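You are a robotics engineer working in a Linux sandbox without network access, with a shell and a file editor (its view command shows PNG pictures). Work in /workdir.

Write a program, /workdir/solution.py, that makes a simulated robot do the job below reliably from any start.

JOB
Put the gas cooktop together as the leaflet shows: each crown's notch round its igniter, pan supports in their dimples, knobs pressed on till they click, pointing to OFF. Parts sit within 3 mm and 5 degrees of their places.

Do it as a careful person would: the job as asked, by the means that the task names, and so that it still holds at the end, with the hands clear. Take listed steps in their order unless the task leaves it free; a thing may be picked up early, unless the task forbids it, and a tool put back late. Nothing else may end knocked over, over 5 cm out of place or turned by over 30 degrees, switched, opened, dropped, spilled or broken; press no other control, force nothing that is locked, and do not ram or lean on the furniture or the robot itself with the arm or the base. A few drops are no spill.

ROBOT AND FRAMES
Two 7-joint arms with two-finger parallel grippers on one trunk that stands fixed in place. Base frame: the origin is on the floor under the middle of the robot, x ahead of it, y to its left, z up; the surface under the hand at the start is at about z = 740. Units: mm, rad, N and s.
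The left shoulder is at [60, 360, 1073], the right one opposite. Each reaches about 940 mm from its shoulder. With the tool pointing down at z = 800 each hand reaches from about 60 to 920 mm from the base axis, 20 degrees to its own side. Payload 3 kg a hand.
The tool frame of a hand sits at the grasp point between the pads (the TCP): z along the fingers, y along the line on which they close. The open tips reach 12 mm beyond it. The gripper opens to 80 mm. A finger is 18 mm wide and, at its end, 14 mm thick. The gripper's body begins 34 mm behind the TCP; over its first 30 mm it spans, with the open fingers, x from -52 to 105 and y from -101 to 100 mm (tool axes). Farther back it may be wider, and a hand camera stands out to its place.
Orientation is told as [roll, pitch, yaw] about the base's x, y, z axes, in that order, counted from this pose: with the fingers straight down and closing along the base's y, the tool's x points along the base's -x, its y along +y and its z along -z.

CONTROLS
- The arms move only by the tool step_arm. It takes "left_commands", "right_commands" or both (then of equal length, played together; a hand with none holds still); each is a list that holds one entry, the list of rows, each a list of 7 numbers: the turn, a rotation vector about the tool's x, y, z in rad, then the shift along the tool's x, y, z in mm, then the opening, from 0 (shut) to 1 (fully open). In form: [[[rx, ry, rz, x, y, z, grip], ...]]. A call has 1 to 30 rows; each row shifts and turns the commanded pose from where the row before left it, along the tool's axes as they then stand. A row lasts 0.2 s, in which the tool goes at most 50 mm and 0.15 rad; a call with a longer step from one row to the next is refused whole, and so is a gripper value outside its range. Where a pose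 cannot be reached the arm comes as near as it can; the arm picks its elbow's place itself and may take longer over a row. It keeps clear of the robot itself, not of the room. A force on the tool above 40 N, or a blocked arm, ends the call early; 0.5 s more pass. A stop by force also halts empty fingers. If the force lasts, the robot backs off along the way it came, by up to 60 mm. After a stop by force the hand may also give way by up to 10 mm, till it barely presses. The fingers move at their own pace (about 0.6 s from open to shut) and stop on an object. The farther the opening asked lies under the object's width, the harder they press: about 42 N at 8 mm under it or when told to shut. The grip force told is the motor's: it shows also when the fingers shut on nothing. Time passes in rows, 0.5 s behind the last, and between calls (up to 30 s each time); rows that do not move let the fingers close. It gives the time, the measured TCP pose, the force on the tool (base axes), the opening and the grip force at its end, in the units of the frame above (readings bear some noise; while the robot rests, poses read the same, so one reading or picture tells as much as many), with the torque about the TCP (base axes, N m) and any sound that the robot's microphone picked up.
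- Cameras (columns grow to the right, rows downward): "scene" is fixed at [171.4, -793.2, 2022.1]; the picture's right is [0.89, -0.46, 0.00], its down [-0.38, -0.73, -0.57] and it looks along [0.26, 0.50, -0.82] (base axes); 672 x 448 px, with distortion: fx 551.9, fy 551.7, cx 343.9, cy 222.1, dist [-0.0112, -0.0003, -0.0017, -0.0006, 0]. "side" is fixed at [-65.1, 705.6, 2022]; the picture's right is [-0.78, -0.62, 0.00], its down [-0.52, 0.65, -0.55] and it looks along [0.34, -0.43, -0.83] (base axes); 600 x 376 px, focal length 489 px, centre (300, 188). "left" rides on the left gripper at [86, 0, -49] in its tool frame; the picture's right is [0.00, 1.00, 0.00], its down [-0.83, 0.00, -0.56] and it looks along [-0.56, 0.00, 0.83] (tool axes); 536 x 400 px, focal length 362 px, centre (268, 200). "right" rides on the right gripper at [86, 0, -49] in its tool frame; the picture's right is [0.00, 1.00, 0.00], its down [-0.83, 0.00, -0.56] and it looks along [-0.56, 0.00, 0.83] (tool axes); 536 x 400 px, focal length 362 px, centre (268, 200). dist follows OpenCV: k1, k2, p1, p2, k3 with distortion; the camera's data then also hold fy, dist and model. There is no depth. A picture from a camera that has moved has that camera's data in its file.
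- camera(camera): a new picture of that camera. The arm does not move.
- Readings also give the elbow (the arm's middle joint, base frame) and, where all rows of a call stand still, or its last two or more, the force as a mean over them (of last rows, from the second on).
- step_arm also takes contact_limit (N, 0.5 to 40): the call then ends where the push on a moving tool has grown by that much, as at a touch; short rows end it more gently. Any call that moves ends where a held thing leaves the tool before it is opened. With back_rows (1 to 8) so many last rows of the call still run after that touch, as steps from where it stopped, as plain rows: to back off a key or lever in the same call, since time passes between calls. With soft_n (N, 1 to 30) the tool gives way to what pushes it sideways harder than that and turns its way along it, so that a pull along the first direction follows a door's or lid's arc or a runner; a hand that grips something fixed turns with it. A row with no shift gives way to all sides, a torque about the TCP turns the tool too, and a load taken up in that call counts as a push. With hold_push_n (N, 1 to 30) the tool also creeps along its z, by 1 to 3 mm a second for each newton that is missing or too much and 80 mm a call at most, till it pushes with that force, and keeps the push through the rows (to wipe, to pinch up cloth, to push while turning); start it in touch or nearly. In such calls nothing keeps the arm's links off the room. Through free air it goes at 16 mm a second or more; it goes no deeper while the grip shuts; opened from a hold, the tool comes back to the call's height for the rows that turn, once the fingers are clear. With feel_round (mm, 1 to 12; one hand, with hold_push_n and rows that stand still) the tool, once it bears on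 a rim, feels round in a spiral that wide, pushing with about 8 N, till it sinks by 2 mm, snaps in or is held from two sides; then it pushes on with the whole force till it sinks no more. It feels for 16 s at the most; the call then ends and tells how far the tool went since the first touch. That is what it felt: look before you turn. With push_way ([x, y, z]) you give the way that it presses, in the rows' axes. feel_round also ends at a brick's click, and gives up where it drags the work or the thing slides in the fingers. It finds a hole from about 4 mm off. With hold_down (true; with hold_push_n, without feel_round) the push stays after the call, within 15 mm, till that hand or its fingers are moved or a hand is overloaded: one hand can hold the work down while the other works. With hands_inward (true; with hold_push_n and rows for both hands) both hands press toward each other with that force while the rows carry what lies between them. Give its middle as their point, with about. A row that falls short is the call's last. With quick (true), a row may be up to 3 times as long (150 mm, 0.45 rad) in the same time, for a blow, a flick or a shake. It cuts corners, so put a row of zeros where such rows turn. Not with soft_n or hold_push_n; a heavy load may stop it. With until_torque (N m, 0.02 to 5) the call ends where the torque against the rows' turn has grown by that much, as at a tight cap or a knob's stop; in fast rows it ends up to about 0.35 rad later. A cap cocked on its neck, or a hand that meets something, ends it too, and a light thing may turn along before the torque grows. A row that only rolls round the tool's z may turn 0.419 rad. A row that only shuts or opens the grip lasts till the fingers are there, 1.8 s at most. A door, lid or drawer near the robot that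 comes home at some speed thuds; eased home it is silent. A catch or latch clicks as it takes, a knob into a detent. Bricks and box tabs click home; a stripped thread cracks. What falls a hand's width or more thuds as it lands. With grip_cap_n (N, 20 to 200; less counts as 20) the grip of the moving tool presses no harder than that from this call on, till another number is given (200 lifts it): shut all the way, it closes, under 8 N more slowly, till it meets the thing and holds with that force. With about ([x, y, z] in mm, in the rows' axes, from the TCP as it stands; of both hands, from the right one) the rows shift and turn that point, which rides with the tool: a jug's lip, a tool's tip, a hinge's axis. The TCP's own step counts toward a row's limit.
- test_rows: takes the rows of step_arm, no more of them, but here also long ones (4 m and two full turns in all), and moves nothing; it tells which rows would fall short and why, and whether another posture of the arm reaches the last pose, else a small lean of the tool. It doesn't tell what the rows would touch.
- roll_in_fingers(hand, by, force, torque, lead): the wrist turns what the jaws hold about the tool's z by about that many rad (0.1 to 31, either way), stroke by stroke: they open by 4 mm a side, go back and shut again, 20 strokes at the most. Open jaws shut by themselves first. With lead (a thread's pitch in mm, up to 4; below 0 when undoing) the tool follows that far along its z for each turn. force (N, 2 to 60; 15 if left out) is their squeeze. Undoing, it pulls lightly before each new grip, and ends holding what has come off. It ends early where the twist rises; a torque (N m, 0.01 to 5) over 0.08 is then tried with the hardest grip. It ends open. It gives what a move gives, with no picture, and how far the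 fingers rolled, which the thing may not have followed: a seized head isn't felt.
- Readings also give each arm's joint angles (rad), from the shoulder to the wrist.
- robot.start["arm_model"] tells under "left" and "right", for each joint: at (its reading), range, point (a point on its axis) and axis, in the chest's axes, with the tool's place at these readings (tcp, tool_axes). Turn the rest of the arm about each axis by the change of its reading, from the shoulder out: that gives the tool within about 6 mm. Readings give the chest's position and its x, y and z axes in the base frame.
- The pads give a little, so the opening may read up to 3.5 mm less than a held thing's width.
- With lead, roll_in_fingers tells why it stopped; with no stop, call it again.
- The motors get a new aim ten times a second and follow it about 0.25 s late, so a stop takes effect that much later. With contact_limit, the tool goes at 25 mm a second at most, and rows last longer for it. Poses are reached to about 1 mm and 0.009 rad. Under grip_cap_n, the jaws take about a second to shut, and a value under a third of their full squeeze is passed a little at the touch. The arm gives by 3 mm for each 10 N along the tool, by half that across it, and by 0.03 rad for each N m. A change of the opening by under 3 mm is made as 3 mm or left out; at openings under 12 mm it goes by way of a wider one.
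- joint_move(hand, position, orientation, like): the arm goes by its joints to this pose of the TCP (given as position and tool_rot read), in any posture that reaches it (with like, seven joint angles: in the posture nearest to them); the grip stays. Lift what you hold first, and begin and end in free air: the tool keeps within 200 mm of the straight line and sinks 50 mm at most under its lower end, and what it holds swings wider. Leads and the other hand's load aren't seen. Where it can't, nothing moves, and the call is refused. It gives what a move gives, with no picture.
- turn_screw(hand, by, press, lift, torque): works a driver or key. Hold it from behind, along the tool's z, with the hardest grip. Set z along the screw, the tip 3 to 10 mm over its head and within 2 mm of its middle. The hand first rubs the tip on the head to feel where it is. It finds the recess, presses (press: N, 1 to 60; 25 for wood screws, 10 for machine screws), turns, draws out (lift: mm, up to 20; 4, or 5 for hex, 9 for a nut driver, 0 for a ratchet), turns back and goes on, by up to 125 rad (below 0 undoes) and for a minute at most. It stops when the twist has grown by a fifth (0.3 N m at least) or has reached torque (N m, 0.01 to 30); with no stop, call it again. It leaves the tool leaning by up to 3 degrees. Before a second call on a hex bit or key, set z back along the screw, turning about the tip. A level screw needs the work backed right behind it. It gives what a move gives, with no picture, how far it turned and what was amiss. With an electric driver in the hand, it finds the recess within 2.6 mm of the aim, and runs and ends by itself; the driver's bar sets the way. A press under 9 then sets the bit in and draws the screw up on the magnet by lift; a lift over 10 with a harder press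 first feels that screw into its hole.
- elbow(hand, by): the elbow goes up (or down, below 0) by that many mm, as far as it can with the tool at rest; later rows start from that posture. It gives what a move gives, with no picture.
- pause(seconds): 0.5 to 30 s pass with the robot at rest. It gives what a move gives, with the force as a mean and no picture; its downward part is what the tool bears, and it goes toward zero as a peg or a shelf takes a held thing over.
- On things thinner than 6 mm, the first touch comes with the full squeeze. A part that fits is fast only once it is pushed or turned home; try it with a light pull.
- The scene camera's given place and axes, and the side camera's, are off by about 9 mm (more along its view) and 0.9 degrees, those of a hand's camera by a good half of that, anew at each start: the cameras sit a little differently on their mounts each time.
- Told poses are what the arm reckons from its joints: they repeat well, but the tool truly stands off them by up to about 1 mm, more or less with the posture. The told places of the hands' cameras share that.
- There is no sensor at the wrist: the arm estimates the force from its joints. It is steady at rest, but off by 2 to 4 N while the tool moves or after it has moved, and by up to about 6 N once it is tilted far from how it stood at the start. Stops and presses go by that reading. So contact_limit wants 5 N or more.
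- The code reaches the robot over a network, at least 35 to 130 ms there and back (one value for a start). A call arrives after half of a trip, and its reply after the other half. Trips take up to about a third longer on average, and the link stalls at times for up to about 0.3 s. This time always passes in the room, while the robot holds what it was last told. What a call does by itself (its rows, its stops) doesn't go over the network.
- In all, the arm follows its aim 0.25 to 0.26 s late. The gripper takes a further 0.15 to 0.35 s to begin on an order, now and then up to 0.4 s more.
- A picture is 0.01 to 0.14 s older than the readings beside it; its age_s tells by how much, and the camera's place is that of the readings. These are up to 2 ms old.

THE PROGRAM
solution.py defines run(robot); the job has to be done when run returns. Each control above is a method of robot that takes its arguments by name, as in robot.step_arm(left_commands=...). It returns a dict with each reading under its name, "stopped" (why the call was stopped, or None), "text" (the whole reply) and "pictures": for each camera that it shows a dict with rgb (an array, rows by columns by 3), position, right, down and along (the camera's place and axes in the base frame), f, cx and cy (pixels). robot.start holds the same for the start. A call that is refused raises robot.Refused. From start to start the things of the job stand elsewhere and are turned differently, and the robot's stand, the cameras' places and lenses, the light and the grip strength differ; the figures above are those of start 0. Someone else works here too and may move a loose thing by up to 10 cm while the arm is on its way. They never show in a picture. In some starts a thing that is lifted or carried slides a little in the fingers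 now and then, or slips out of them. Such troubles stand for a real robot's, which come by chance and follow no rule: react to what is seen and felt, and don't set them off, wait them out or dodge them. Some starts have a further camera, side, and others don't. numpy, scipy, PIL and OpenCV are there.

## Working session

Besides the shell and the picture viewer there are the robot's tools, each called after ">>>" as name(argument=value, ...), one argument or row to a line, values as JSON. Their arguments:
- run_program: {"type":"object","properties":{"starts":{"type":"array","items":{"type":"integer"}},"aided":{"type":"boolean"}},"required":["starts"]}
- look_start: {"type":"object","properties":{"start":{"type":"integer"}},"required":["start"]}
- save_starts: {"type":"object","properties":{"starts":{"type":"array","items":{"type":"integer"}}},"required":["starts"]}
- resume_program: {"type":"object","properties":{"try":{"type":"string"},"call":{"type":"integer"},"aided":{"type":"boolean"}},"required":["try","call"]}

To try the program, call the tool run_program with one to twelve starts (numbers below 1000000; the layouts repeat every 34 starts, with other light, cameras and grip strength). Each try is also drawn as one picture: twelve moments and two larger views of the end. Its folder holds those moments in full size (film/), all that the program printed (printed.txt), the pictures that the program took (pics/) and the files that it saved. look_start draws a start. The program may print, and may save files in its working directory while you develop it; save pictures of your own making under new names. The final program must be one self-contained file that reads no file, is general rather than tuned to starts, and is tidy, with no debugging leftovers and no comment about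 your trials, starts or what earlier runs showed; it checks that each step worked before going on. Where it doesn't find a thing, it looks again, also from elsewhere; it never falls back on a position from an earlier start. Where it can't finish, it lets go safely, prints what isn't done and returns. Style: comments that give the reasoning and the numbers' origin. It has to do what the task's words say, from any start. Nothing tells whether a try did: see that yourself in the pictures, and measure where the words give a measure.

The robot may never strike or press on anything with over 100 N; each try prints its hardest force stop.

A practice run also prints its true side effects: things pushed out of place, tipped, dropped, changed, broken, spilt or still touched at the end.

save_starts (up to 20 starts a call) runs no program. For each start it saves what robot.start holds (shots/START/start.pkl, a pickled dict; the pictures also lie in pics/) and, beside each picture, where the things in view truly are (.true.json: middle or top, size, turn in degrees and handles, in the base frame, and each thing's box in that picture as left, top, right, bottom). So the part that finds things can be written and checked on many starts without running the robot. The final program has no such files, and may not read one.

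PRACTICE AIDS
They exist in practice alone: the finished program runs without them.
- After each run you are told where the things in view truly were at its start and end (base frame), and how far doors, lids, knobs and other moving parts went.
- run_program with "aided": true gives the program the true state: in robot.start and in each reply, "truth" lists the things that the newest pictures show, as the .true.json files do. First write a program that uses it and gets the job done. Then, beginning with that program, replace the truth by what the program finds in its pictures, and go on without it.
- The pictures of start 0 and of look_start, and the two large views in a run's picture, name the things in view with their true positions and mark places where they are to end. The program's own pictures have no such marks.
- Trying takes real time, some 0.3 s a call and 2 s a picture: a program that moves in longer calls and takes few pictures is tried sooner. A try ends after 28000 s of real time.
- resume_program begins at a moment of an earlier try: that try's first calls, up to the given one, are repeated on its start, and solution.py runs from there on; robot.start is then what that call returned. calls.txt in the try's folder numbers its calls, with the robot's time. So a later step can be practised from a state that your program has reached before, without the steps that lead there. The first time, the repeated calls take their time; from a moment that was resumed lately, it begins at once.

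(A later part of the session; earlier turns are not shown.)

```bash
cd /workdir && cat src/00_head.py src/10_shapes.py src/20_view.py
```

```text
"""Assemble the gas cooktop in the leaflet's order: crowns, caps, pan supports, seals, knobs.

Everything is measured with the two hand cameras, by fitting the known shapes of the
things to the edges in the pictures.  The printed plate of the cooktop doubles as the
target on which each camera's mount is calibrated.  A part is looked at again just before
it is gripped, in the fingers just before it is set down, and once more on its seat.

Lengths are in mm and angles in rad.  The sizes of the things and of the hand were
measured in close-up pictures; heights of a thing count from its underside.
"""
from dataclasses import dataclass, field, replace
from functools import cached_property, lru_cache
from itertools import islice, product

import cv2
import numpy as np
from scipy.ndimage import gaussian_filter1d, map_coordinates, maximum_filter
from scipy.spatial.transform import Rotation

UP = np.array([0.0, 0.0, 1.0])
TABLE_Z = 740.0
PLATE_Z = TABLE_Z + 50.0        # the steel plate lies on a slab of worktop


# ---------------------------------------------------------------------------- poses

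def turn(vector):
    return Rotation.from_rotvec(vector).as_matrix()


def wrap(angle, period=2 * np.pi):
    return (angle + period / 2) % period - period / 2


def unit(vector):
    return vector / np.linalg.norm(vector)


def heading(angle):
    return np.array([np.cos(angle), np.sin(angle), 0.0])


@dataclass
class Pose:
    """Where a frame stands: its origin, and its axes as columns."""
    p: np.ndarray
    R: np.ndarray

    @staticmethod
    def level(x, y, z, yaw=0.0):
        return Pose(np.array([x, y, z], float), turn(yaw * UP))

    def __call__(self, points):
        return np.asarray(points, float) @ self.R.T + self.p

    def __mul__(self, inner):
        return Pose(self(inner.p), self.R @ inner.R)

    def inverse(self):
        return Pose(-self.p @ self.R, self.R.T)

    def shifted(self, shift):
        return Pose(self.p + shift, self.R)

    def moved(self, step, frame):
        """Shifted by step[:3] along the frame's axes and turned by step[3:] about them."""
        return frame * Pose(np.asarray(step[:3], float), turn(step[3:])) * frame.inverse() * self

    @property
    def yaw(self):
        return np.arctan2(self.R[1, 0], self.R[0, 0])

    @property
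    def tilt(self):
        return np.arccos(np.clip(self.R[2, 2], -1, 1))


# ---------------------------------------------------------------------------- shapes

# How a piece's outline shows: the mix of R, G and B that rises on the way out of it.
# Grey metal may be lighter or darker than what is behind it, so any change counts there.
DARK, LIGHT, BRASS, RED, PAPER, ANY = range(6)
EDGE_MIX = np.array([[1 / 3, 1 / 3, 1 / 3], [-1 / 3, -1 / 3, -1 / 3], [-0.3, 0, 1], [-1, 1, 0],
                     [1, 0, -1], [0, 0, 0]])


@dataclass
class Piece:
    """A convex piece of a thing.

    Solid pieces (face 0) merge into one silhouette.  The others are flat marks, which show
    from above (face 1) or from below (face -1).
    """
    points: np.ndarray
    edge: int
    face: int = 0


def lathe(profile, at=(0, 0), sides=48):
    """Points of a body of revolution with these (radius, height) rims."""
    angles = np.arange(sides) * 2 * np.pi / sides
    return np.array([[at[0] + r * np.cos(a), at[1] + r * np.sin(a), z]
                     for r, z in profile for a in angles])


def box(xs, ys, zs):
    return np.array(list(product(xs, ys, zs)), float)


def bar(*spans):
    """Corners of a box whose edges are bevelled by 1 mm."""
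    return np.vstack([box(*[np.add(span, (0, 0) if axis == face else (1, -1))
                            for axis, span in enumerate(spans)]) for face in range(3)])


def quarters(points):
    return [points @ turn(k * np.pi / 2 * UP).T for k in range(4)]


# The cooktop's frame lies on the plate in the middle of the small burner, with x away from
# the robot and y toward the large burner.  The igniters stand on the -x side of their cups
# and the OFF dots on the +x side of their spindles.
BURNERS = {"large": (0.0, 195.0), "small": (0.0, 0.0)}
DISC_RADIUS = {"large": 50.8, "small": 41.8}
SPINDLES = [(55.0, -143.0), (-55.0, -143.0)]
SPINDLE_HEIGHT = 24.4
CUP_HEIGHT = 12.0
FOOT_SPAN = 86.0                # dimples, and the supports' feet, lie this far out in x and y
SLAB = ((-163.0, 163.0), (-208.0, 318.0), (-50.0, -1.0))
# The slab is fixed to the table, which stands in a corner of the room with a carton at its back.
TABLE = ((-220.0, 630.0), (-595.0, 705.0))
CARTON = ((390.0, 630.0), (370.0, 650.0), (-50.0, 52.0))
WALLS = (670.0, 770.0)
FLAME = np.array([[8.2, 0, 0], [-3, 5, 0], [-8.2, 2.5, 0], [-8.2, -2.5, 0], [-3, -5, 0]])

DISCS = [Piece(lathe([(DISC_RADIUS[size], 0)], at), DARK, 1) for size, at in BURNERS.items()]
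COOKTOP = DISCS + [Piece(box((-144.6, 144.6), (-189.6, 299.6), (0,)), ANY, 1)]
for spindle in SPINDLES:
    COOKTOP += [Piece(lathe([(2.9, 0)], np.add(spindle, (25, 0)), 16), DARK, 1),
                Piece(FLAME + (spindle[0], spindle[1] - 28, 0), DARK, 1),
                Piece(lathe([(3, 0), (3, SPINDLE_HEIGHT - 1.2), (1.9, SPINDLE_HEIGHT)], spindle, 16),
                      BRASS)]

# The leaflet is an A3 board that leans back on a prop; its frame lies in the middle of its
# lower edge, with x toward the prop.
LEAFLET_TOP = np.array([152.0, 0.0, 264.0])
LEAFLET_BASE = ((0.0, 197.0), (-212.0, 212.0), (0.0, 3.0))
LEAFLET_PROP = ((140.0, 197.0), (-140.0, 140.0), (0.0, 200.0))
LEAFLET = [Piece(np.array([k * LEAFLET_TOP + (0, y, 0) for k in (0, 1) for y in (-210, 210)]), PAPER)]


@dataclass(eq=False)
class Kind:
    """A kind of loose part.  A crown's notch and a knob's pointer lie on its +x side."""
    name: str
    family: str
    radius: float
    height: float
    top_radius: float
    rim_height: float           # of the middle of the side that the pads bear on
    grip_width: float
    grip_height: float          # of the TCP over the underside, with the tool upright
    seat_height: float          # of the underside over the plate, when the part is home
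    shape: list
    mark: np.ndarray = None     # three sides of the notch or the pointer, on the top

    @property
    def middle(self):
        return self.rim_height * UP

    @cached_property
    def corners(self):
        return np.vstack([piece.points for piece in self.shape])

    def resting(self, axes, point):
        """The pose with these axes whose middle is over the point, and its lowest corner level with it."""
        return Pose(point - axes @ self.middle * (1, 1, 0) - (self.corners @ axes[2]).min() * UP, axes)

    @property
    def marked_shape(self):
        if self.mark is None:
            return self.shape
        return self.shape + [Piece(self.mark, LIGHT if self.family == "knob" else ANY, 1)]


def crown(size, radius, notch_radius, notch_angle):
    # A ring on a neck that goes into the cup; the cap's spigot goes into the recess on top.
    top = radius - 1
    notch = [r * heading(side * notch_angle) + 22 * UP
             for r, side in ((top, 1), (notch_radius, 1), (notch_radius, -1), (top, -1))]
    return Kind(size + " crown", "crown", radius, 22.0, top, 15.0, 2 * radius - 1, 20.5, 3.0,
                [Piece(lathe([(radius, 8.5), (radius, 21), (top, 22)]), ANY),
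                 Piece(lathe([(14, 0), (14, 8.5)]), ANY),
                 Piece(lathe([(16.2, 22)]), ANY, 1),
                 Piece(lathe([(9, 17)]), ANY, 1),
                 Piece(lathe([(12.6, 0)]), ANY, -1),
                 Piece(lathe([(8.8, 0)]), ANY, -1)], np.array(notch))


def cap(size, radius):
    # A slightly domed disc on a spigot.
    return Kind(size + " cap", "cap", radius, 10.0, radius, 7.5, 2 * radius - 1, 15.5, 20.0,
                [Piece(lathe([(radius, 5), (radius, 10), (radius - 3, 11)]), DARK),
                 Piece(lathe([(14, 0), (14, 5)]), DARK)])


CROWNS = {"large": crown("large", 35.0, 26.0, 0.24), "small": crown("small", 26.0, 19.6, 0.32)}
CAPS = {"large": cap("large", 36.0), "small": cap("small", 27.0)}
# A rubber ring whose top has a bevelled edge and whose hole is countersunk underneath.
SEAL = Kind("spindle seal", "seal", 11.9, 9.0, 11.4, 4.5, 22.0, 14.0, 0.0,
            [Piece(lathe([(11.9, 0.2), (11.9, 8), (10.9, 9)]), RED),
             Piece(lathe([(3.4, 9)], sides=24), DARK, 1),
             Piece(lathe([(3.4, 1.2)], sides=24), DARK, -1)])
KNOB = Kind("knob", "knob", 19.0, 26.0, 16.4, 14.0, 33.5, 23.0, 2.0,
            [Piece(lathe([(17, 4), (17, 24.8), (15.8, 26)]), DARK),
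             Piece(lathe([(18.9, 0), (18.9, 3.2), (17, 4.5)]), DARK)],
            np.array([[15.6, 1.8, 26.5], [2, 1.8, 26.5], [2, -1.8, 26.5], [15.6, -1.8, 26.5]]))
# A square frame on four feet; from the middle of each side a post carries a bar that points
# inward and bears the pan.
SUPPORT = Kind("pan support", "support", 128.0, 44.0, 86.0, 39.0, 4.7, 46.5, 0.0,
               [Piece(points, DARK) for one in (bar((83, 89), (-89, 89), (14.6, 22)),
                                                bar((28.4, 87), (-2.5, 2.5), (34.4, 44)),
                                                bar((83.5, 88.5), (-2.5, 2.5), (19, 44)),
                                                lathe([(3, 0), (4.4, 1.5), (4.4, 15.5)], (86, 86), 12))
                for points in quarters(one)])
ROUND_KINDS = [*CROWNS.values(), *CAPS.values(), SEAL, KNOB]


# ---------------------------------------------------------------------------- pictures

# The hand camera's nominal place in the tool frame; it looks 34 degrees off the fingers.
CAMERA_TILT = np.arctan2(0.5628, 0.8266)
CAMERA_IN_TOOL = Pose(np.array([85.7, 0.0, -49.2]),
                      turn([0, -CAMERA_TILT, 0]) @ turn(np.pi / 2 * UP))


def finger_pieces(opening):
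    """Corners of both fingers in the tool frame: the pad, and the shank that slants outward."""
    inner = opening / 2
    pad = box((-9.5, 9.5), (inner - 1, inner + 15), (-5.5, 12.5))
    shank = np.vstack([box((-10, 10), (inner + 8, inner + 15), (-5,)),
                       box((-12, 12), (inner + 14, inner + 27), (-20, -36))])
    return [points * (1, side, 1) for points in (pad, shank) for side in (1, -1)]


def sample(image, pixels):
    return np.stack([map_coordinates(layer, [pixels[..., 1], pixels[..., 0]], order=1, mode="nearest")
                     for layer in image.transpose(2, 0, 1)], axis=-1)


class View:
    """A picture of a hand camera, with the pose of the tool that it was taken from."""

    def __init__(self, picture, tcp, opening, mount):
        rgb = picture["rgb"].astype(np.float32)
        # The root brings out edges in the hand's shadow, and leaves those in mid-grey as they are.
        self.levels = 2 * np.sqrt(110 * (rgb + 6))
        # Logarithms make contrasts independent of the exposure.  Layers: brightness,
        # red over green, blue over red.
        red, green, blue = np.log(cv2.GaussianBlur(rgb, (0, 0), 0.7) + 8).transpose(2, 0, 1)
        self.tones = np.dstack([(red + green + blue) / 3, red - green, blue - red])
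        self.focal = picture["f"]
        self.centre = np.array([picture["cx"], picture["cy"]]) - 0.5
        # The camera's axes are told with more digits than the tool's.
        axes = np.column_stack([picture["right"], picture["down"], picture["along"]])
        self.tool = Pose(np.array(tcp, float),
                         Rotation.from_matrix(axes).as_matrix() @ CAMERA_IN_TOOL.R.T)
        self.opening = opening
        self.set_mount(mount)

    def set_mount(self, mount):
        """mount: the camera's shift and turn from its nominal place, in its own axes."""
        self.camera = self.tool * CAMERA_IN_TOOL * Pose(mount[:3], turn(mount[3:]))
        self.open = np.zeros(self.levels.shape[:2], np.uint8)
        self.open[3:-3, 3:-3] = 1
        for piece in finger_pieces(self.opening):
            self.cover(self.tool(piece), self.open, margin=4)

    def project(self, points):
        local = (points - self.camera.p) @ self.camera.R
        return self.centre + self.focal * local[..., :2] / np.maximum(local[..., 2:], 1.0)

    def hull(self, points):
        return cv2.convexHull(np.clip(self.project(points), -5000, 5000).astype(np.float32))

    def cover(self, points, mask, margin=0):
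        """Clear the mask where a convex body with these corners shows."""
        hull = np.round(self.hull(points)).astype(np.int32)
        cv2.fillConvexPoly(mask, hull, 0)
        if margin:
            cv2.polylines(mask, [hull], True, 0, 2 * margin)

    def open_except(self, bodies):
        mask = self.open.copy()
        for body in bodies:
            self.cover(body, mask, margin=2)
        return mask

    def shows(self, pixels, mask=None):
        mask = self.open if mask is None else mask
        column, row = np.round(pixels[..., 0]).astype(int), np.round(pixels[..., 1]).astype(int)
        return mask[np.clip(row, 0, mask.shape[0] - 1), np.clip(column, 0, mask.shape[1] - 1)] > 0

    def tones_at(self, points, mask=None):
        """The tones where these points show, NaN where they don't."""
        pixels = self.project(points)
        return np.where(self.shows(pixels, mask)[..., None], sample(self.tones, pixels), np.nan)

    def aim(self, z):
        """The point at this height that shows in the middle of the picture."""
        along = self.camera.R[:, 2]
        return self.camera.p + along * (z - self.camera.p[2]) / along[2]

    def scale_at(self, point):
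        """Millimetres per pixel."""
        return np.linalg.norm(point - self.camera.p) / self.focal


class Grid:
    """A raster over a level rectangle, onto which pictures are laid out as maps."""

    def __init__(self, xs, ys, cell):
        self.cell = cell
        self.x, self.y = np.meshgrid(np.arange(*xs, cell), np.arange(*ys, cell), indexing="ij")

    @staticmethod
    def around(point, reach, cell):
        return Grid((point[0] - reach, point[0] + reach), (point[1] - reach, point[1] + reach), cell)

    def lay_out(self, view, image, z, mask=None):
        """The image on the plane at height z, and where the view shows that plane."""
        pixels = view.project(np.dstack([self.x, self.y, np.full_like(self.x, z, float)]))
        pixels = np.clip(pixels, -9, 9999).astype(np.float32)
        laid = cv2.remap(image, pixels, None, cv2.INTER_LINEAR, borderMode=cv2.BORDER_REPLICATE)
        return laid, view.shows(pixels, mask)

    def peaks(self, score, least, apart, most):
        score = np.nan_to_num(score, nan=-np.inf)
        size = int(2 * apart / self.cell) + 1
        rows, columns = np.nonzero((score == maximum_filter(score, size)) & (score > least))
        order = np.argsort(-score[rows, columns])[:most]
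        return list(zip(rows[order], columns[order]))

    def point(self, cell, z):
        return np.array([self.x[cell], self.y[cell], z])

    def offsets(self, radius):
        """x and y of the cells of a square filter."""
        steps = np.arange(-np.ceil(radius / self.cell), np.ceil(radius / self.cell) + 1) * self.cell
        return np.meshgrid(steps, steps, indexing="ij")

    def ring(self, inner, outer):
        distance = np.hypot(*self.offsets(outer))
        return (distance >= inner) & (distance <= outer)


def mean_under(kernel, image, shown):
    """The weighted mean of the shown cells under the kernel; NaN where most of it isn't shown."""
    kernel = np.float32(kernel / np.abs(kernel).sum())
    total, share = (cv2.filter2D(np.float32(layer), -1, weights, borderType=cv2.BORDER_CONSTANT)
                    for layer, weights in ((image * shown, kernel), (shown, np.abs(kernel))))
    return np.where(share > 0.45, total / np.maximum(share, 0.45), np.nan)


# ---------------------------------------------------------------------------- fitting shapes

def outline(view, shape, pose, mask):
    """Points about 3 pixels apart on a shape's outline: place, pixel, outward normal, edge."""
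    corners = [pose(piece.points) for piece in shape]
    found = []
    for piece, points in zip(shape, corners):
        sight = points - view.camera.p
        if (sight @ view.camera.R[:, 2]).max() < 20 or piece.face * sight[0] @ pose.R[:, 2] > 0:
            continue
        ring = points[cv2.convexHull(view.project(points).astype(np.float32), returnPoints=False)[:, 0]]
        sides = np.roll(ring, -1, axis=0) - ring
        lengths = np.linalg.norm(sides, axis=1)
        ends = np.cumsum(lengths)
        step = max(3 * view.scale_at(ring.mean(axis=0)), ends[-1] / 200)
        along = np.linspace(0, ends[-1], max(int(ends[-1] / step), 10), endpoint=False) + 1e-3
        side = np.searchsorted(ends, along)
        direction = sides[side] / lengths[side, None]
        places = ring[side] + direction * (along - ends[side] + lengths[side])[:, None]
        pixels = view.project(places)
        tangent = view.project(places + 0.1 * direction) - pixels
        normals = tangent[:, ::-1] * (1, -1) / (np.linalg.norm(tangent, axis=1, keepdims=True) + 1e-9)
        keep = view.shows(pixels + 2 * normals, mask) & view.shows(pixels - 2 * normals, mask)
        if not piece.face and keep.any():
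            clear = np.ones_like(view.open)
            for other, other_points in zip(shape, corners):
                if not other.face and other is not piece:
                    view.cover(other_points, clear)
            keep &= view.shows(pixels + 1.5 * normals, clear)
        found.append(np.column_stack([places, pixels, normals, np.full(len(side), piece.edge)])[keep])
    found = np.vstack(found) if found else np.zeros((0, 8))
    return found[:, :3], found[:, 3:5], found[:, 5:7], found[:, 7].astype(int)


@dataclass
class Edges:
    """Edges found across an outline."""
    places: np.ndarray
    pull: np.ndarray            # pixels that the outline moves outward per mm of each axis
    gap: np.ndarray             # pixels from the outline out to the edge
    weight: np.ndarray          # 0 where no edge shows, 1 for a clear one

    def slopes(self, frame):
        """How the outline answers shifts along the frame's axes and turns about them."""
        return np.hstack([self.pull @ frame.R, np.cross(self.places - frame.p, self.pull) @ frame.R])


def find_edges(view, shape, pose, reach, mask=None):
    """The strongest edge within reach (pixels) of each point of the shape's outline."""
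    places, pixels, normals, edge = outline(view, shape, pose, mask)
    offsets = np.arange(-reach - 2, reach + 2.01, 0.5)
    profiles = sample(view.levels, pixels[:, None] + normals[:, None] * offsets[:, None])
    rise = 2 * gaussian_filter1d(profiles, 1.4, axis=1, order=1, mode="nearest")
    strength = np.where((edge == ANY)[:, None], np.sqrt((rise ** 2).mean(axis=2)),
                        np.einsum("nok,nk->no", rise, EDGE_MIX[edge]))
    middle, before, after = strength[:, 1:-1], strength[:, :-2], strength[:, 2:]
    offsets = offsets[1:-1]
    is_peak = (middle >= before) & (middle > after) & (np.abs(offsets) <= reach)
    # Of two like edges the nearer one is the likelier.
    merit = np.where(is_peak, np.maximum(middle, 0), 0) * (1 - 0.5 * (offsets / reach) ** 2).clip(0)
    best = (np.arange(len(merit)), merit.argmax(axis=1))
    bend = np.minimum(before[best] - 2 * middle[best] + after[best], -1e-6)
    gap = offsets[best[1]] + np.clip(0.25 * (before[best] - after[best]) / bend, -0.25, 0.25)
    # Grain gives slopes of 1 to 2 grey levels per pixel.
    weight = np.where(merit[best] > 0, np.clip((middle[best] - 1.5) / 4, 0, 1), 0)
    pull = np.column_stack([((view.project(places + 0.1 * axis) - pixels) * normals).sum(axis=1) / 0.1
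                            for axis in np.eye(3)])
    return Edges(places, pull, gap, weight)


def solve_step(slopes, gap, weight, so_far, spread, tolerance):
    """Least squares that gives up on far edges; the unknowns stay near zero by their spread."""
    step = np.zeros(len(spread))
    scaled = slopes * spread
    for width in (3 * tolerance, 2 * tolerance, tolerance, tolerance):
        miss = gap - slopes @ step
        trust = weight / (1 + (miss / width) ** 2) ** 2
        normal = scaled.T @ (scaled * trust[:, None]) + np.eye(len(spread))
        step = spread * np.linalg.solve(normal, scaled.T @ (trust * gap) - so_far / spread)
    return step


@dataclass
class Fit:
    pose: Pose
    match: float                # share of the visible outline that lies on an edge
    count: int                  # visible points of the outline


def fit_shape(views, shape, pose, spread, reach, frame=None, screens=()):
    """Move a shape onto its edges.

    spread: how far the shifts along and the turns about the frame's axes may be off.
    reach: how far off the outline may be at first, in mm.
    screens: the corners of convex bodies that hide what is behind them.
    """
    frame = frame or Pose(pose.p, np.eye(3))
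    spread = np.maximum(np.array(spread, float), 1e-6)
    reach = max(reach / views[0].scale_at(frame.p), 2.0)
    masks = [view.open_except(screens) for view in views]
    total = np.zeros(6)
    for width in (reach, reach, max(reach / 2, 2), max(reach / 4, 2), 2):
        edges = [find_edges(view, shape, pose.moved(total, frame), width, mask)
                 for view, mask in zip(views, masks)]
        slopes = np.vstack([edge.slopes(frame.shifted(frame.R @ total[:3])) for edge in edges])
        gap, weight = np.hstack([(edge.gap, edge.weight) for edge in edges])
        step = solve_step(slopes, gap, weight, total, spread, max(width / 3, 0.7))
        total += step
    on_edge = weight * (np.abs(gap - slopes @ step) < 1.0)
    return Fit(pose.moved(total, frame), on_edge.sum() / max(len(on_edge), 1), len(on_edge))


def calibrate(views, mount, cooktop):
    """One camera's mount and the cooktop's pose, from views of the plate with the wrist turned.

    The mount is off by several mm and about 0.01 rad.  Each view also gets a small error of
    its own, since the told pose of the tool is off by up to 1 mm with the arm's posture.
    """
    spread = np.r_[[6.0] * 3, [0.012] * 3, 20, 20, 0.5, 1e-6, 1e-6, 0.05,
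                   np.tile([0.4] * 3 + [0.002] * 3, len(views))]
    total = np.r_[mount, np.zeros(len(spread) - 6)]
    frame = Pose(cooktop.p, np.eye(3))
    for shape, reach in ((DISCS, 16), (DISCS, 10), (DISCS, 5), (COOKTOP, 2.5), (COOKTOP, 1), (COOKTOP, 0)):
        rows, gaps, weights = [], [], []
        for k, view in enumerate(views):
            own = slice(12 + 6 * k, 18 + 6 * k)
            view.set_mount(total[:6] + total[own])
            width = max(reach / view.scale_at(cooktop.p), 2.0)
            edges = find_edges(view, shape, cooktop.moved(total[6:12], frame), width)
            slopes = np.zeros((len(edges.gap), len(spread)))
            slopes[:, :6] = slopes[:, own] = -edges.slopes(view.camera)
            slopes[:, 6:12] = edges.slopes(frame)
            rows.append(slopes)
            gaps.append(edges.gap)
            weights.append(edges.weight)
        rows, gaps, weights = np.vstack(rows), np.concatenate(gaps), np.concatenate(weights)
        step = solve_step(rows, gaps, weights, total, spread, max(reach / 2, 0.7))
        total += step
    for view in views:
        view.set_mount(total[:6])
    on_edge = weights * (np.abs(gaps - rows @ step) < 1.0)
    return total[:6], Fit(cooktop.moved(total[6:12], frame), on_edge.mean(), len(on_edge))
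```

>>> run_program(
  starts=[204,205,206,207,208,209,210,211,212,213,214,215],
)

```text
start 204: the program ran to its end; ended at 446 s after 301 calls; force stops 0; side effects: none; picture: runs/032_start204/film.png
truly, at the start (base frame, mm): large burner crown middle [682.0, 377.0, 751.0], turned -13.0 degrees; large burner cap middle [721.0, 531.0, 746.0], turned -128.0 degrees; pan support middle [441.0, 423.0, 762.0], turned 33.0 degrees; spindle seal middle [779.0, -446.0, 744.0], turned -48.0 degrees; small burner crown middle [629.0, -277.0, 751.0], turned -55.0 degrees; small burner cap middle [772.0, -344.0, 746.0], turned 82.0 degrees; pan support middle [393.0, -358.0, 762.0], turned 177.0 degrees; spindle seal middle [472.0, -496.0, 744.0], turned -109.0 degrees; cooktop knob middle [938.0, -387.0, 753.0], turned 33.0 degrees; cooktop knob middle [611.0, -393.0, 753.0], turned -161.0 degrees
truly, at the end (base frame, mm): large burner crown middle [505.0, 161.0, 804.0], turned -90.0 degrees; large burner cap middle [505.0, 160.0, 816.0], turned -168.0 degrees; pan support middle [505.0, 161.0, 812.0], turned 90.0 degrees; spindle seal middle [450.0, -178.0, 794.0], turned 32.0 degrees; small burner crown middle [505.0, -35.0, 804.0], turned -90.0 degrees; small burner cap middle [505.0, -35.0, 816.0], turned 102.0 degrees; pan support middle [505.0, -35.0, 812.0], turned 180.0 degrees; spindle seal middle [561.0, -178.0, 794.0], turned -10.0 degrees; cooktop knob middle [450.0, -178.0, 805.0], turned -89.0 degrees; cooktop knob middle [560.0, -178.0, 805.0], turned -90.0 degrees
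large crown: the large crown has been moved
The cooktop is put together.
time 446 real 381 cpu 28 calls 301 pics 73

start 205: the program ran to its end; ended at 429 s after 284 calls; force stops 0; side effects: none; picture: runs/032_start205/film.png
truly, at the start (base frame, mm): large burner crown middle [647.0, 366.0, 751.0], turned 107.0 degrees; large burner cap middle [712.0, 493.0, 746.0], turned 80.0 degrees; pan support middle [490.0, 450.0, 762.0], turned -88.0 degrees; spindle seal middle [667.0, -519.0, 744.0], turned 164.0 degrees; small burner crown middle [707.0, -287.0, 751.0], turned -140.0 degrees; small burner cap middle [792.0, -351.0, 746.0], turned 173.0 degrees; pan support middle [442.0, -349.0, 762.0], turned 178.0 degrees; spindle seal middle [573.0, -300.0, 744.0], turned 50.0 degrees; cooktop knob middle [865.0, -341.0, 753.0], turned -7.0 degrees; cooktop knob middle [673.0, -375.0, 753.0], turned 4.0 degrees
truly, at the end (base frame, mm): large burner crown middle [555.0, 160.0, 804.0], turned -90.0 degrees; large burner cap middle [555.0, 160.0, 816.0], turned 40.0 degrees; pan support middle [556.0, 159.0, 812.0], turned -90.0 degrees; spindle seal middle [611.0, -178.0, 794.0], turned -95.0 degrees; small burner crown middle [556.0, -35.0, 804.0], turned -90.0 degrees; small burner cap middle [556.0, -35.0, 816.0], turned -167.0 degrees; pan support middle [556.0, -35.0, 812.0], turned -180.0 degrees; spindle seal middle [500.0, -179.0, 794.0], turned 30.0 degrees; cooktop knob middle [500.0, -178.0, 805.0], turned -90.0 degrees; cooktop knob middle [610.0, -178.0, 805.0], turned -90.0 degrees
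The cooktop is put together.
time 429 real 376 cpu 27 calls 284 pics 66

start 206: the program ran to its end; ended at 543 s after 329 calls; force stops 0; side effects: none; picture: runs/032_start206/film.png
truly, at the start (base frame, mm): large burner crown middle [495.0, 793.0, 751.0], turned 113.0 degrees; large burner cap middle [511.0, 641.0, 746.0], turned 73.0 degrees; pan support middle [313.0, 810.0, 762.0], turned -171.0 degrees; spindle seal middle [834.0, 124.0, 744.0], turned 76.0 degrees; small burner crown middle [607.0, 46.0, 751.0], turned 96.0 degrees; small burner cap middle [468.0, -17.0, 746.0], turned -121.0 degrees; pan support middle [309.0, -57.0, 762.0], turned -171.0 degrees; spindle seal middle [471.0, -236.0, 744.0], turned -160.0 degrees; cooktop knob middle [699.0, -188.0, 753.0], turned -86.0 degrees; cooktop knob middle [761.0, 48.0, 753.0], turned 79.0 degrees
truly, at the end (base frame, mm): large burner crown middle [405.0, 460.0, 804.0], turned -90.0 degrees; large burner cap middle [404.0, 461.0, 816.0], turned 173.0 degrees; pan support middle [405.0, 460.0, 812.0], turned 90.0 degrees; spindle seal middle [350.0, 122.0, 794.0], turned 115.0 degrees; small burner crown middle [405.0, 265.0, 804.0], turned -89.0 degrees; small burner cap middle [405.0, 265.0, 816.0], turned -41.0 degrees; pan support middle [405.0, 264.0, 812.0], turned -90.0 degrees; spindle seal middle [460.0, 123.0, 794.0], turned -100.0 degrees; cooktop knob middle [460.0, 122.0, 805.0], turned -90.0 degrees; cooktop knob middle [350.0, 122.0, 805.0], turned -90.0 degrees; bearing ring middle [580.0, -635.0, 744.0], turned -90.0 degrees; bearing ring middle [560.0, -725.0, 744.0], turned -90.0 degrees; chrome base ring middle [550.0, -815.0, 745.0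], turned -90.0 degrees
The cooktop is put together.
time 543 real 465 cpu 48 calls 329 pics 74

start 207: the program ran to its end; ended at 383 s after 262 calls; force stops 0; side effects: none; picture: runs/032_start207/film.png
truly, at the start (base frame, mm): large burner crown middle [680.0, 287.0, 751.0], turned -90.0 degrees; large burner cap middle [818.0, 358.0, 746.0], turned 156.0 degrees; pan support middle [505.0, 385.0, 762.0], turned -149.0 degrees; spindle seal middle [845.0, -456.0, 744.0], turned 129.0 degrees; small burner crown middle [768.0, -471.0, 751.0], turned -84.0 degrees; small burner cap middle [665.0, -383.0, 746.0], turned -39.0 degrees; pan support middle [489.0, -582.0, 762.0], turned 22.0 degrees; spindle seal middle [749.0, -608.0, 744.0], turned -82.0 degrees; cooktop knob middle [812.0, -550.0, 753.0], turned -11.0 degrees; cooktop knob middle [384.0, -392.0, 753.0], turned 16.0 degrees
truly, at the end (base frame, mm): large burner crown middle [555.0, 61.0, 804.0], turned -89.0 degrees; large burner cap middle [555.0, 60.0, 816.0], turned 116.0 degrees; pan support middle [555.0, 61.0, 812.0], turned 180.0 degrees; spindle seal middle [500.0, -278.0, 794.0], turned -151.0 degrees; small burner crown middle [555.0, -135.0, 804.0], turned -90.0 degrees; small burner cap middle [555.0, -136.0, 816.0], turned -99.0 degrees; pan support middle [555.0, -135.0, 812.0], turned 90.0 degrees; spindle seal middle [610.0, -277.0, 794.0], turned -121.0 degrees; cooktop knob middle [610.0, -278.0, 805.0], turned -90.0 degrees; cooktop knob middle [500.0, -278.0, 805.0], turned -90.0 degrees
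The cooktop is put together.
time 383 real 313 cpu 23 calls 262 pics 64

start 208: the program ran to its end; ended at 495 s after 401 calls; force stops 0; side effects: none; picture: runs/032_start208/film.png
truly, at the start (base frame, mm): large burner crown middle [527.0, 338.0, 751.0], turned 171.0 degrees; large burner cap middle [576.0, 489.0, 746.0], turned 166.0 degrees; pan support middle [320.0, 411.0, 762.0], turned -101.0 degrees; spindle seal middle [609.0, -275.0, 744.0], turned -95.0 degrees; small burner crown middle [860.0, -352.0, 751.0], turned -155.0 degrees; small burner cap middle [249.0, -281.0, 746.0], turned -46.0 degrees; pan support middle [340.0, -476.0, 762.0], turned 55.0 degrees; spindle seal middle [459.0, -310.0, 744.0], turned 180.0 degrees; cooktop knob middle [719.0, -204.0, 753.0], turned -16.0 degrees; cooktop knob middle [660.0, -341.0, 753.0], turned -14.0 degrees; leaflet middle [745.0, 67.0, 873.0], turned -97.0 degrees
truly, at the end (base frame, mm): large burner crown middle [405.0, 160.0, 804.0], turned -90.0 degrees; large burner cap middle [405.0, 160.0, 816.0], turned 126.0 degrees; pan support middle [406.0, -35.0, 812.0], turned -90.0 degrees; spindle seal middle [460.0, -178.0, 794.0], turned -13.0 degrees; small burner crown middle [406.0, -35.0, 804.0], turned -89.0 degrees; small burner cap middle [406.0, -36.0, 816.0], turned 33.0 degrees; pan support middle [405.0, 160.0, 812.0], turned 90.0 degrees; spindle seal middle [350.0, -178.0, 794.0], turned 180.0 degrees; cooktop knob middle [350.0, -178.0, 805.0], turned -90.0 degrees; cooktop knob middle [460.0, -178.0, 805.0], turned -91.0 degrees
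small cap: the small cap has been moved
small cap: the left arm finds no free way
The cooktop is put together.
time 495 real 449 cpu 42 calls 401 pics 73

start 209: the program ran to its end; ended at 525 s after 318 calls; force stops 0; side effects: none; picture: runs/032_start209/film.png
truly, at the start (base frame, mm): large burner crown middle [732.0, 391.0, 751.0], turned -45.0 degrees; large burner cap middle [628.0, 489.0, 746.0], turned -94.0 degrees; pan support middle [429.0, 471.0, 762.0], turned 62.0 degrees; spindle seal middle [700.0, -46.0, 744.0], turned 139.0 degrees; small burner crown middle [748.0, -366.0, 751.0], turned -27.0 degrees; small burner cap middle [642.0, -287.0, 746.0], turned 124.0 degrees; pan support middle [440.0, -428.0, 762.0], turned 14.0 degrees; spindle seal middle [650.0, -412.0, 744.0], turned -170.0 degrees; cooktop knob middle [935.0, -345.0, 753.0], turned 57.0 degrees; cooktop knob middle [845.0, -224.0, 753.0], turned 57.0 degrees
truly, at the end (base frame, mm): large burner crown middle [505.0, 161.0, 804.0], turned -90.0 degrees; large burner cap middle [505.0, 160.0, 816.0], turned -131.0 degrees; pan support middle [505.0, 160.0, 812.0], turned 0.0 degrees; spindle seal middle [450.0, -178.0, 794.0], turned -162.0 degrees; small burner crown middle [506.0, -35.0, 804.0], turned -89.0 degrees; small burner cap middle [505.0, -34.0, 816.0], turned 65.0 degrees; pan support middle [506.0, -35.0, 812.0], turned 0.0 degrees; cooktop knob middle [450.0, -178.0, 805.0], turned -90.0 degrees; cooktop knob middle [560.0, -178.0, 805.0], turned -89.0 degrees
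pan support over the large burner SLIP
The cooktop is put together.
time 525 real 491 cpu 86 calls 318 pics 70

start 210: the program ran to its end; ended at 442 s after 290 calls; force stops 0; side effects: none; picture: runs/032_start210/film.png
truly, at the start (base frame, mm): large burner crown middle [639.0, 460.0, 751.0], turned 117.0 degrees; large burner cap middle [770.0, 478.0, 746.0], turned 163.0 degrees; pan support middle [439.0, 510.0, 762.0], turned 146.0 degrees; spindle seal middle [893.0, -348.0, 744.0], turned -11.0 degrees; small burner crown middle [554.0, -447.0, 751.0], turned -5.0 degrees; small burner cap middle [733.0, -462.0, 746.0], turned 11.0 degrees; pan support middle [436.0, -250.0, 762.0], turned 175.0 degrees; spindle seal middle [650.0, -185.0, 744.0], turned -97.0 degrees; cooktop knob middle [886.0, -137.0, 753.0], turned -126.0 degrees; cooktop knob middle [634.0, -327.0, 753.0], turned -30.0 degrees; leaflet middle [856.0, 148.0, 873.0], turned -108.0 degrees
truly, at the end (base frame, mm): large burner crown middle [506.0, 260.0, 804.0], turned -90.0 degrees; large burner cap middle [505.0, 260.0, 816.0], turned 142.0 degrees; pan support middle [506.0, 260.0, 812.0], turned 90.0 degrees; small burner crown middle [506.0, 65.0, 804.0], turned -90.0 degrees; small burner cap middle [505.0, 65.0, 816.0], turned 64.0 degrees; pan support middle [505.0, 65.0, 812.0], turned -90.0 degrees; spindle seal middle [560.0, -78.0, 794.0], turned -98.0 degrees; cooktop knob middle [450.0, -78.0, 805.0], turned -90.0 degrees; cooktop knob middle [560.0, -78.0, 805.0], turned -90.0 degrees
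The cooktop is put together.
time 442 real 393 cpu 39 calls 290 pics 67

start 211: the program ran to its end; ended at 517 s after 337 calls; force stops 0; side effects: none; picture: runs/032_start211/film.png
truly, at the start (base frame, mm): large burner crown middle [604.0, 331.0, 751.0], turned 71.0 degrees; large burner cap middle [736.0, 361.0, 746.0], turned 79.0 degrees; pan support middle [405.0, 486.0, 762.0], turned 12.0 degrees; spindle seal middle [892.0, -246.0, 744.0], turned 136.0 degrees; small burner crown middle [592.0, -286.0, 751.0], turned 11.0 degrees; small burner cap middle [564.0, -438.0, 746.0], turned -41.0 degrees; pan support middle [396.0, -352.0, 762.0], turned -88.0 degrees; spindle seal middle [797.0, -248.0, 744.0], turned 56.0 degrees; cooktop knob middle [742.0, -524.0, 753.0], turned -145.0 degrees; cooktop knob middle [818.0, -407.0, 753.0], turned -1.0 degrees; leaflet middle [838.0, 56.0, 873.0], turned -78.0 degrees
truly, at the end (base frame, mm): large burner crown middle [506.0, 160.0, 804.0], turned -89.0 degrees; large burner cap middle [505.0, 160.0, 816.0], turned 98.0 degrees; pan support middle [506.0, 160.0, 812.0], turned -90.0 degrees; spindle seal middle [451.0, -178.0, 794.0], turned 158.0 degrees; small burner crown middle [505.0, -34.0, 804.0], turned -90.0 degrees; small burner cap middle [505.0, -34.0, 816.0], turned -35.0 degrees; pan support middle [506.0, -34.0, 812.0], turned -90.0 degrees; spindle seal middle [560.0, -178.0, 794.0], turned 99.0 degrees; cooktop knob middle [560.0, -178.0, 805.0], turned -90.0 degrees; cooktop knob middle [450.0, -178.0, 805.0], turned -89.0 degrees
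large cap: the large cap has been moved
small cap SLIP
The cooktop is put together.
time 517 real 439 cpu 36 calls 337 pics 78

start 212: the program ran to its end; ended at 491 s after 316 calls; force stops 0; side effects: none; picture: runs/032_start212/film.png
truly, at the start (base frame, mm): large burner crown middle [597.0, 364.0, 751.0], turned -147.0 degrees; large burner cap middle [718.0, 378.0, 746.0], turned 23.0 degrees; pan support middle [424.0, 462.0, 762.0], turned 99.0 degrees; spindle seal middle [885.0, -234.0, 744.0], turned -65.0 degrees; small burner crown middle [627.0, -355.0, 751.0], turned -144.0 degrees; small burner cap middle [487.0, -538.0, 746.0], turned 106.0 degrees; pan support middle [429.0, -367.0, 762.0], turned -170.0 degrees; spindle seal middle [720.0, -273.0, 744.0], turned 149.0 degrees; cooktop knob middle [753.0, -497.0, 753.0], turned 121.0 degrees; cooktop knob middle [812.0, -253.0, 753.0], turned -125.0 degrees; leaflet middle [829.0, 73.0, 873.0], turned -105.0 degrees
truly, at the end (base frame, mm): large burner crown middle [506.0, 160.0, 804.0], turned -90.0 degrees; large burner cap middle [506.0, 160.0, 816.0], turned 3.0 degrees; pan support middle [506.0, 160.0, 812.0], turned 90.0 degrees; spindle seal middle [450.0, -177.0, 794.0], turned 55.0 degrees; small burner crown middle [506.0, -35.0, 804.0], turned -90.0 degrees; small burner cap middle [505.0, -35.0, 816.0], turned 165.0 degrees; pan support middle [506.0, -35.0, 812.0], turned -90.0 degrees; spindle seal middle [560.0, -178.0, 794.0], turned -131.0 degrees; cooktop knob middle [560.0, -178.0, 805.0], turned -90.0 degrees; cooktop knob middle [450.0, -178.0, 805.0], turned -89.0 degrees
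The cooktop is put together.
time 491 real 413 cpu 38 calls 316 pics 71

start 213: the program ran to its end; ended at 435 s after 310 calls; force stops 0; side effects: none; picture: runs/032_start213/film.png
truly, at the start (base frame, mm): large burner crown middle [725.0, 306.0, 751.0], turned -108.0 degrees; large burner cap middle [708.0, 419.0, 746.0], turned 106.0 degrees; pan support middle [485.0, 425.0, 762.0], turned -152.0 degrees; spindle seal middle [818.0, -270.0, 744.0], turned -162.0 degrees; small burner crown middle [854.0, -365.0, 751.0], turned -90.0 degrees; small burner cap middle [875.0, -490.0, 746.0], turned 6.0 degrees; pan support middle [510.0, -424.0, 762.0], turned -96.0 degrees; spindle seal middle [619.0, -589.0, 744.0], turned 144.0 degrees; cooktop knob middle [732.0, -441.0, 753.0], turned 180.0 degrees; cooktop knob middle [685.0, -353.0, 753.0], turned 159.0 degrees; leaflet middle [874.0, 4.0, 873.0], turned -102.0 degrees
truly, at the end (base frame, mm): large burner crown middle [555.0, 111.0, 804.0], turned -90.0 degrees; large burner cap middle [555.0, 111.0, 816.0], turned 67.0 degrees; pan support middle [555.0, 111.0, 812.0], turned -180.0 degrees; small burner crown middle [556.0, -85.0, 804.0], turned -91.0 degrees; small burner cap middle [555.0, -85.0, 816.0], turned 41.0 degrees; pan support middle [555.0, -85.0, 812.0], turned -180.0 degrees; spindle seal middle [610.0, -228.0, 794.0], turned -117.0 degrees; cooktop knob middle [610.0, -228.0, 805.0], turned -90.0 degrees; cooktop knob middle [500.0, -228.0, 805.0], turned -90.0 degrees
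small cap: the small cap has been moved
small cap SLIP
The cooktop is put together.
time 435 real 376 cpu 33 calls 310 pics 77

start 214: the program ran to its end; ended at 444 s after 286 calls; force stops 0; side effects: none; picture: runs/032_start214/film.png
truly, at the start (base frame, mm): large burner crown middle [662.0, 314.0, 751.0], turned 174.0 degrees; large burner cap middle [680.0, 493.0, 746.0], turned 66.0 degrees; pan support middle [421.0, 536.0, 762.0], turned 169.0 degrees; spindle seal middle [651.0, -27.0, 744.0], turned -108.0 degrees; small burner crown middle [540.0, -265.0, 751.0], turned 108.0 degrees; small burner cap middle [666.0, -244.0, 746.0], turned 45.0 degrees; pan support middle [377.0, -392.0, 762.0], turned 96.0 degrees; spindle seal middle [547.0, -333.0, 744.0], turned 176.0 degrees; cooktop knob middle [516.0, -493.0, 753.0], turned 20.0 degrees; cooktop knob middle [762.0, -268.0, 753.0], turned 28.0 degrees; leaflet middle [801.0, 33.0, 873.0], turned -96.0 degrees
truly, at the end (base frame, mm): large burner crown middle [455.0, 210.0, 804.0], turned -89.0 degrees; large burner cap middle [454.0, 210.0, 816.0], turned 26.0 degrees; pan support middle [456.0, 210.0, 812.0], turned 180.0 degrees; small burner crown middle [456.0, 15.0, 804.0], turned -90.0 degrees; small burner cap middle [456.0, 15.0, 816.0], turned 5.0 degrees; pan support middle [455.0, 15.0, 812.0], turned 90.0 degrees; spindle seal middle [510.0, -128.0, 794.0], turned -104.0 degrees; cooktop knob middle [510.0, -128.0, 805.0], turned -89.0 degrees; cooktop knob middle [400.0, -128.0, 805.0], turned -90.0 degrees
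The cooktop is put together.
time 444 real 372 cpu 33 calls 286 pics 67

start 215: the program ran to its end; ended at 546 s after 350 calls; force stops 0; side effects: none; picture: runs/032_start215/film.png
truly, at the start (base frame, mm): large burner crown middle [821.0, 325.0, 751.0], turned -160.0 degrees; large burner cap middle [661.0, 498.0, 746.0], turned 173.0 degrees; pan support middle [443.0, 468.0, 762.0], turned 88.0 degrees; spindle seal middle [688.0, -475.0, 744.0], turned 9.0 degrees; small burner crown middle [466.0, -270.0, 751.0], turned 26.0 degrees; small burner cap middle [808.0, -247.0, 746.0], turned -92.0 degrees; pan support middle [419.0, -429.0, 762.0], turned -100.0 degrees; spindle seal middle [612.0, -333.0, 744.0], turned -102.0 degrees; cooktop knob middle [605.0, -479.0, 753.0], turned 97.0 degrees; cooktop knob middle [903.0, -290.0, 753.0], turned 144.0 degrees; leaflet middle [784.0, 39.0, 873.0], turned -93.0 degrees
truly, at the end (base frame, mm): large burner crown middle [505.0, 160.0, 804.0], turned -90.0 degrees; large burner cap middle [504.0, 160.0, 816.0], turned 133.0 degrees; pan support middle [505.0, 161.0, 812.0], turned 90.0 degrees; spindle seal middle [560.0, -178.0, 794.0], turned 109.0 degrees; small burner crown middle [506.0, -35.0, 804.0], turned -90.0 degrees; small burner cap middle [505.0, -35.0, 816.0], turned -138.0 degrees; pan support middle [505.0, -35.0, 812.0], turned -90.0 degrees; spindle seal middle [450.0, -177.0, 794.0], turned -102.0 degrees; cooktop knob middle [560.0, -178.0, 805.0], turned -90.0 degrees; cooktop knob middle [450.0, -178.0, 805.0], turned -93.0 degrees
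pan support over the large burner SLIP
pan support over the large burner: the pan support has been moved
pan support over the small burner SLIP
The cooktop is put together.
time 546 real 481 cpu 66 calls 350 pics 83
```

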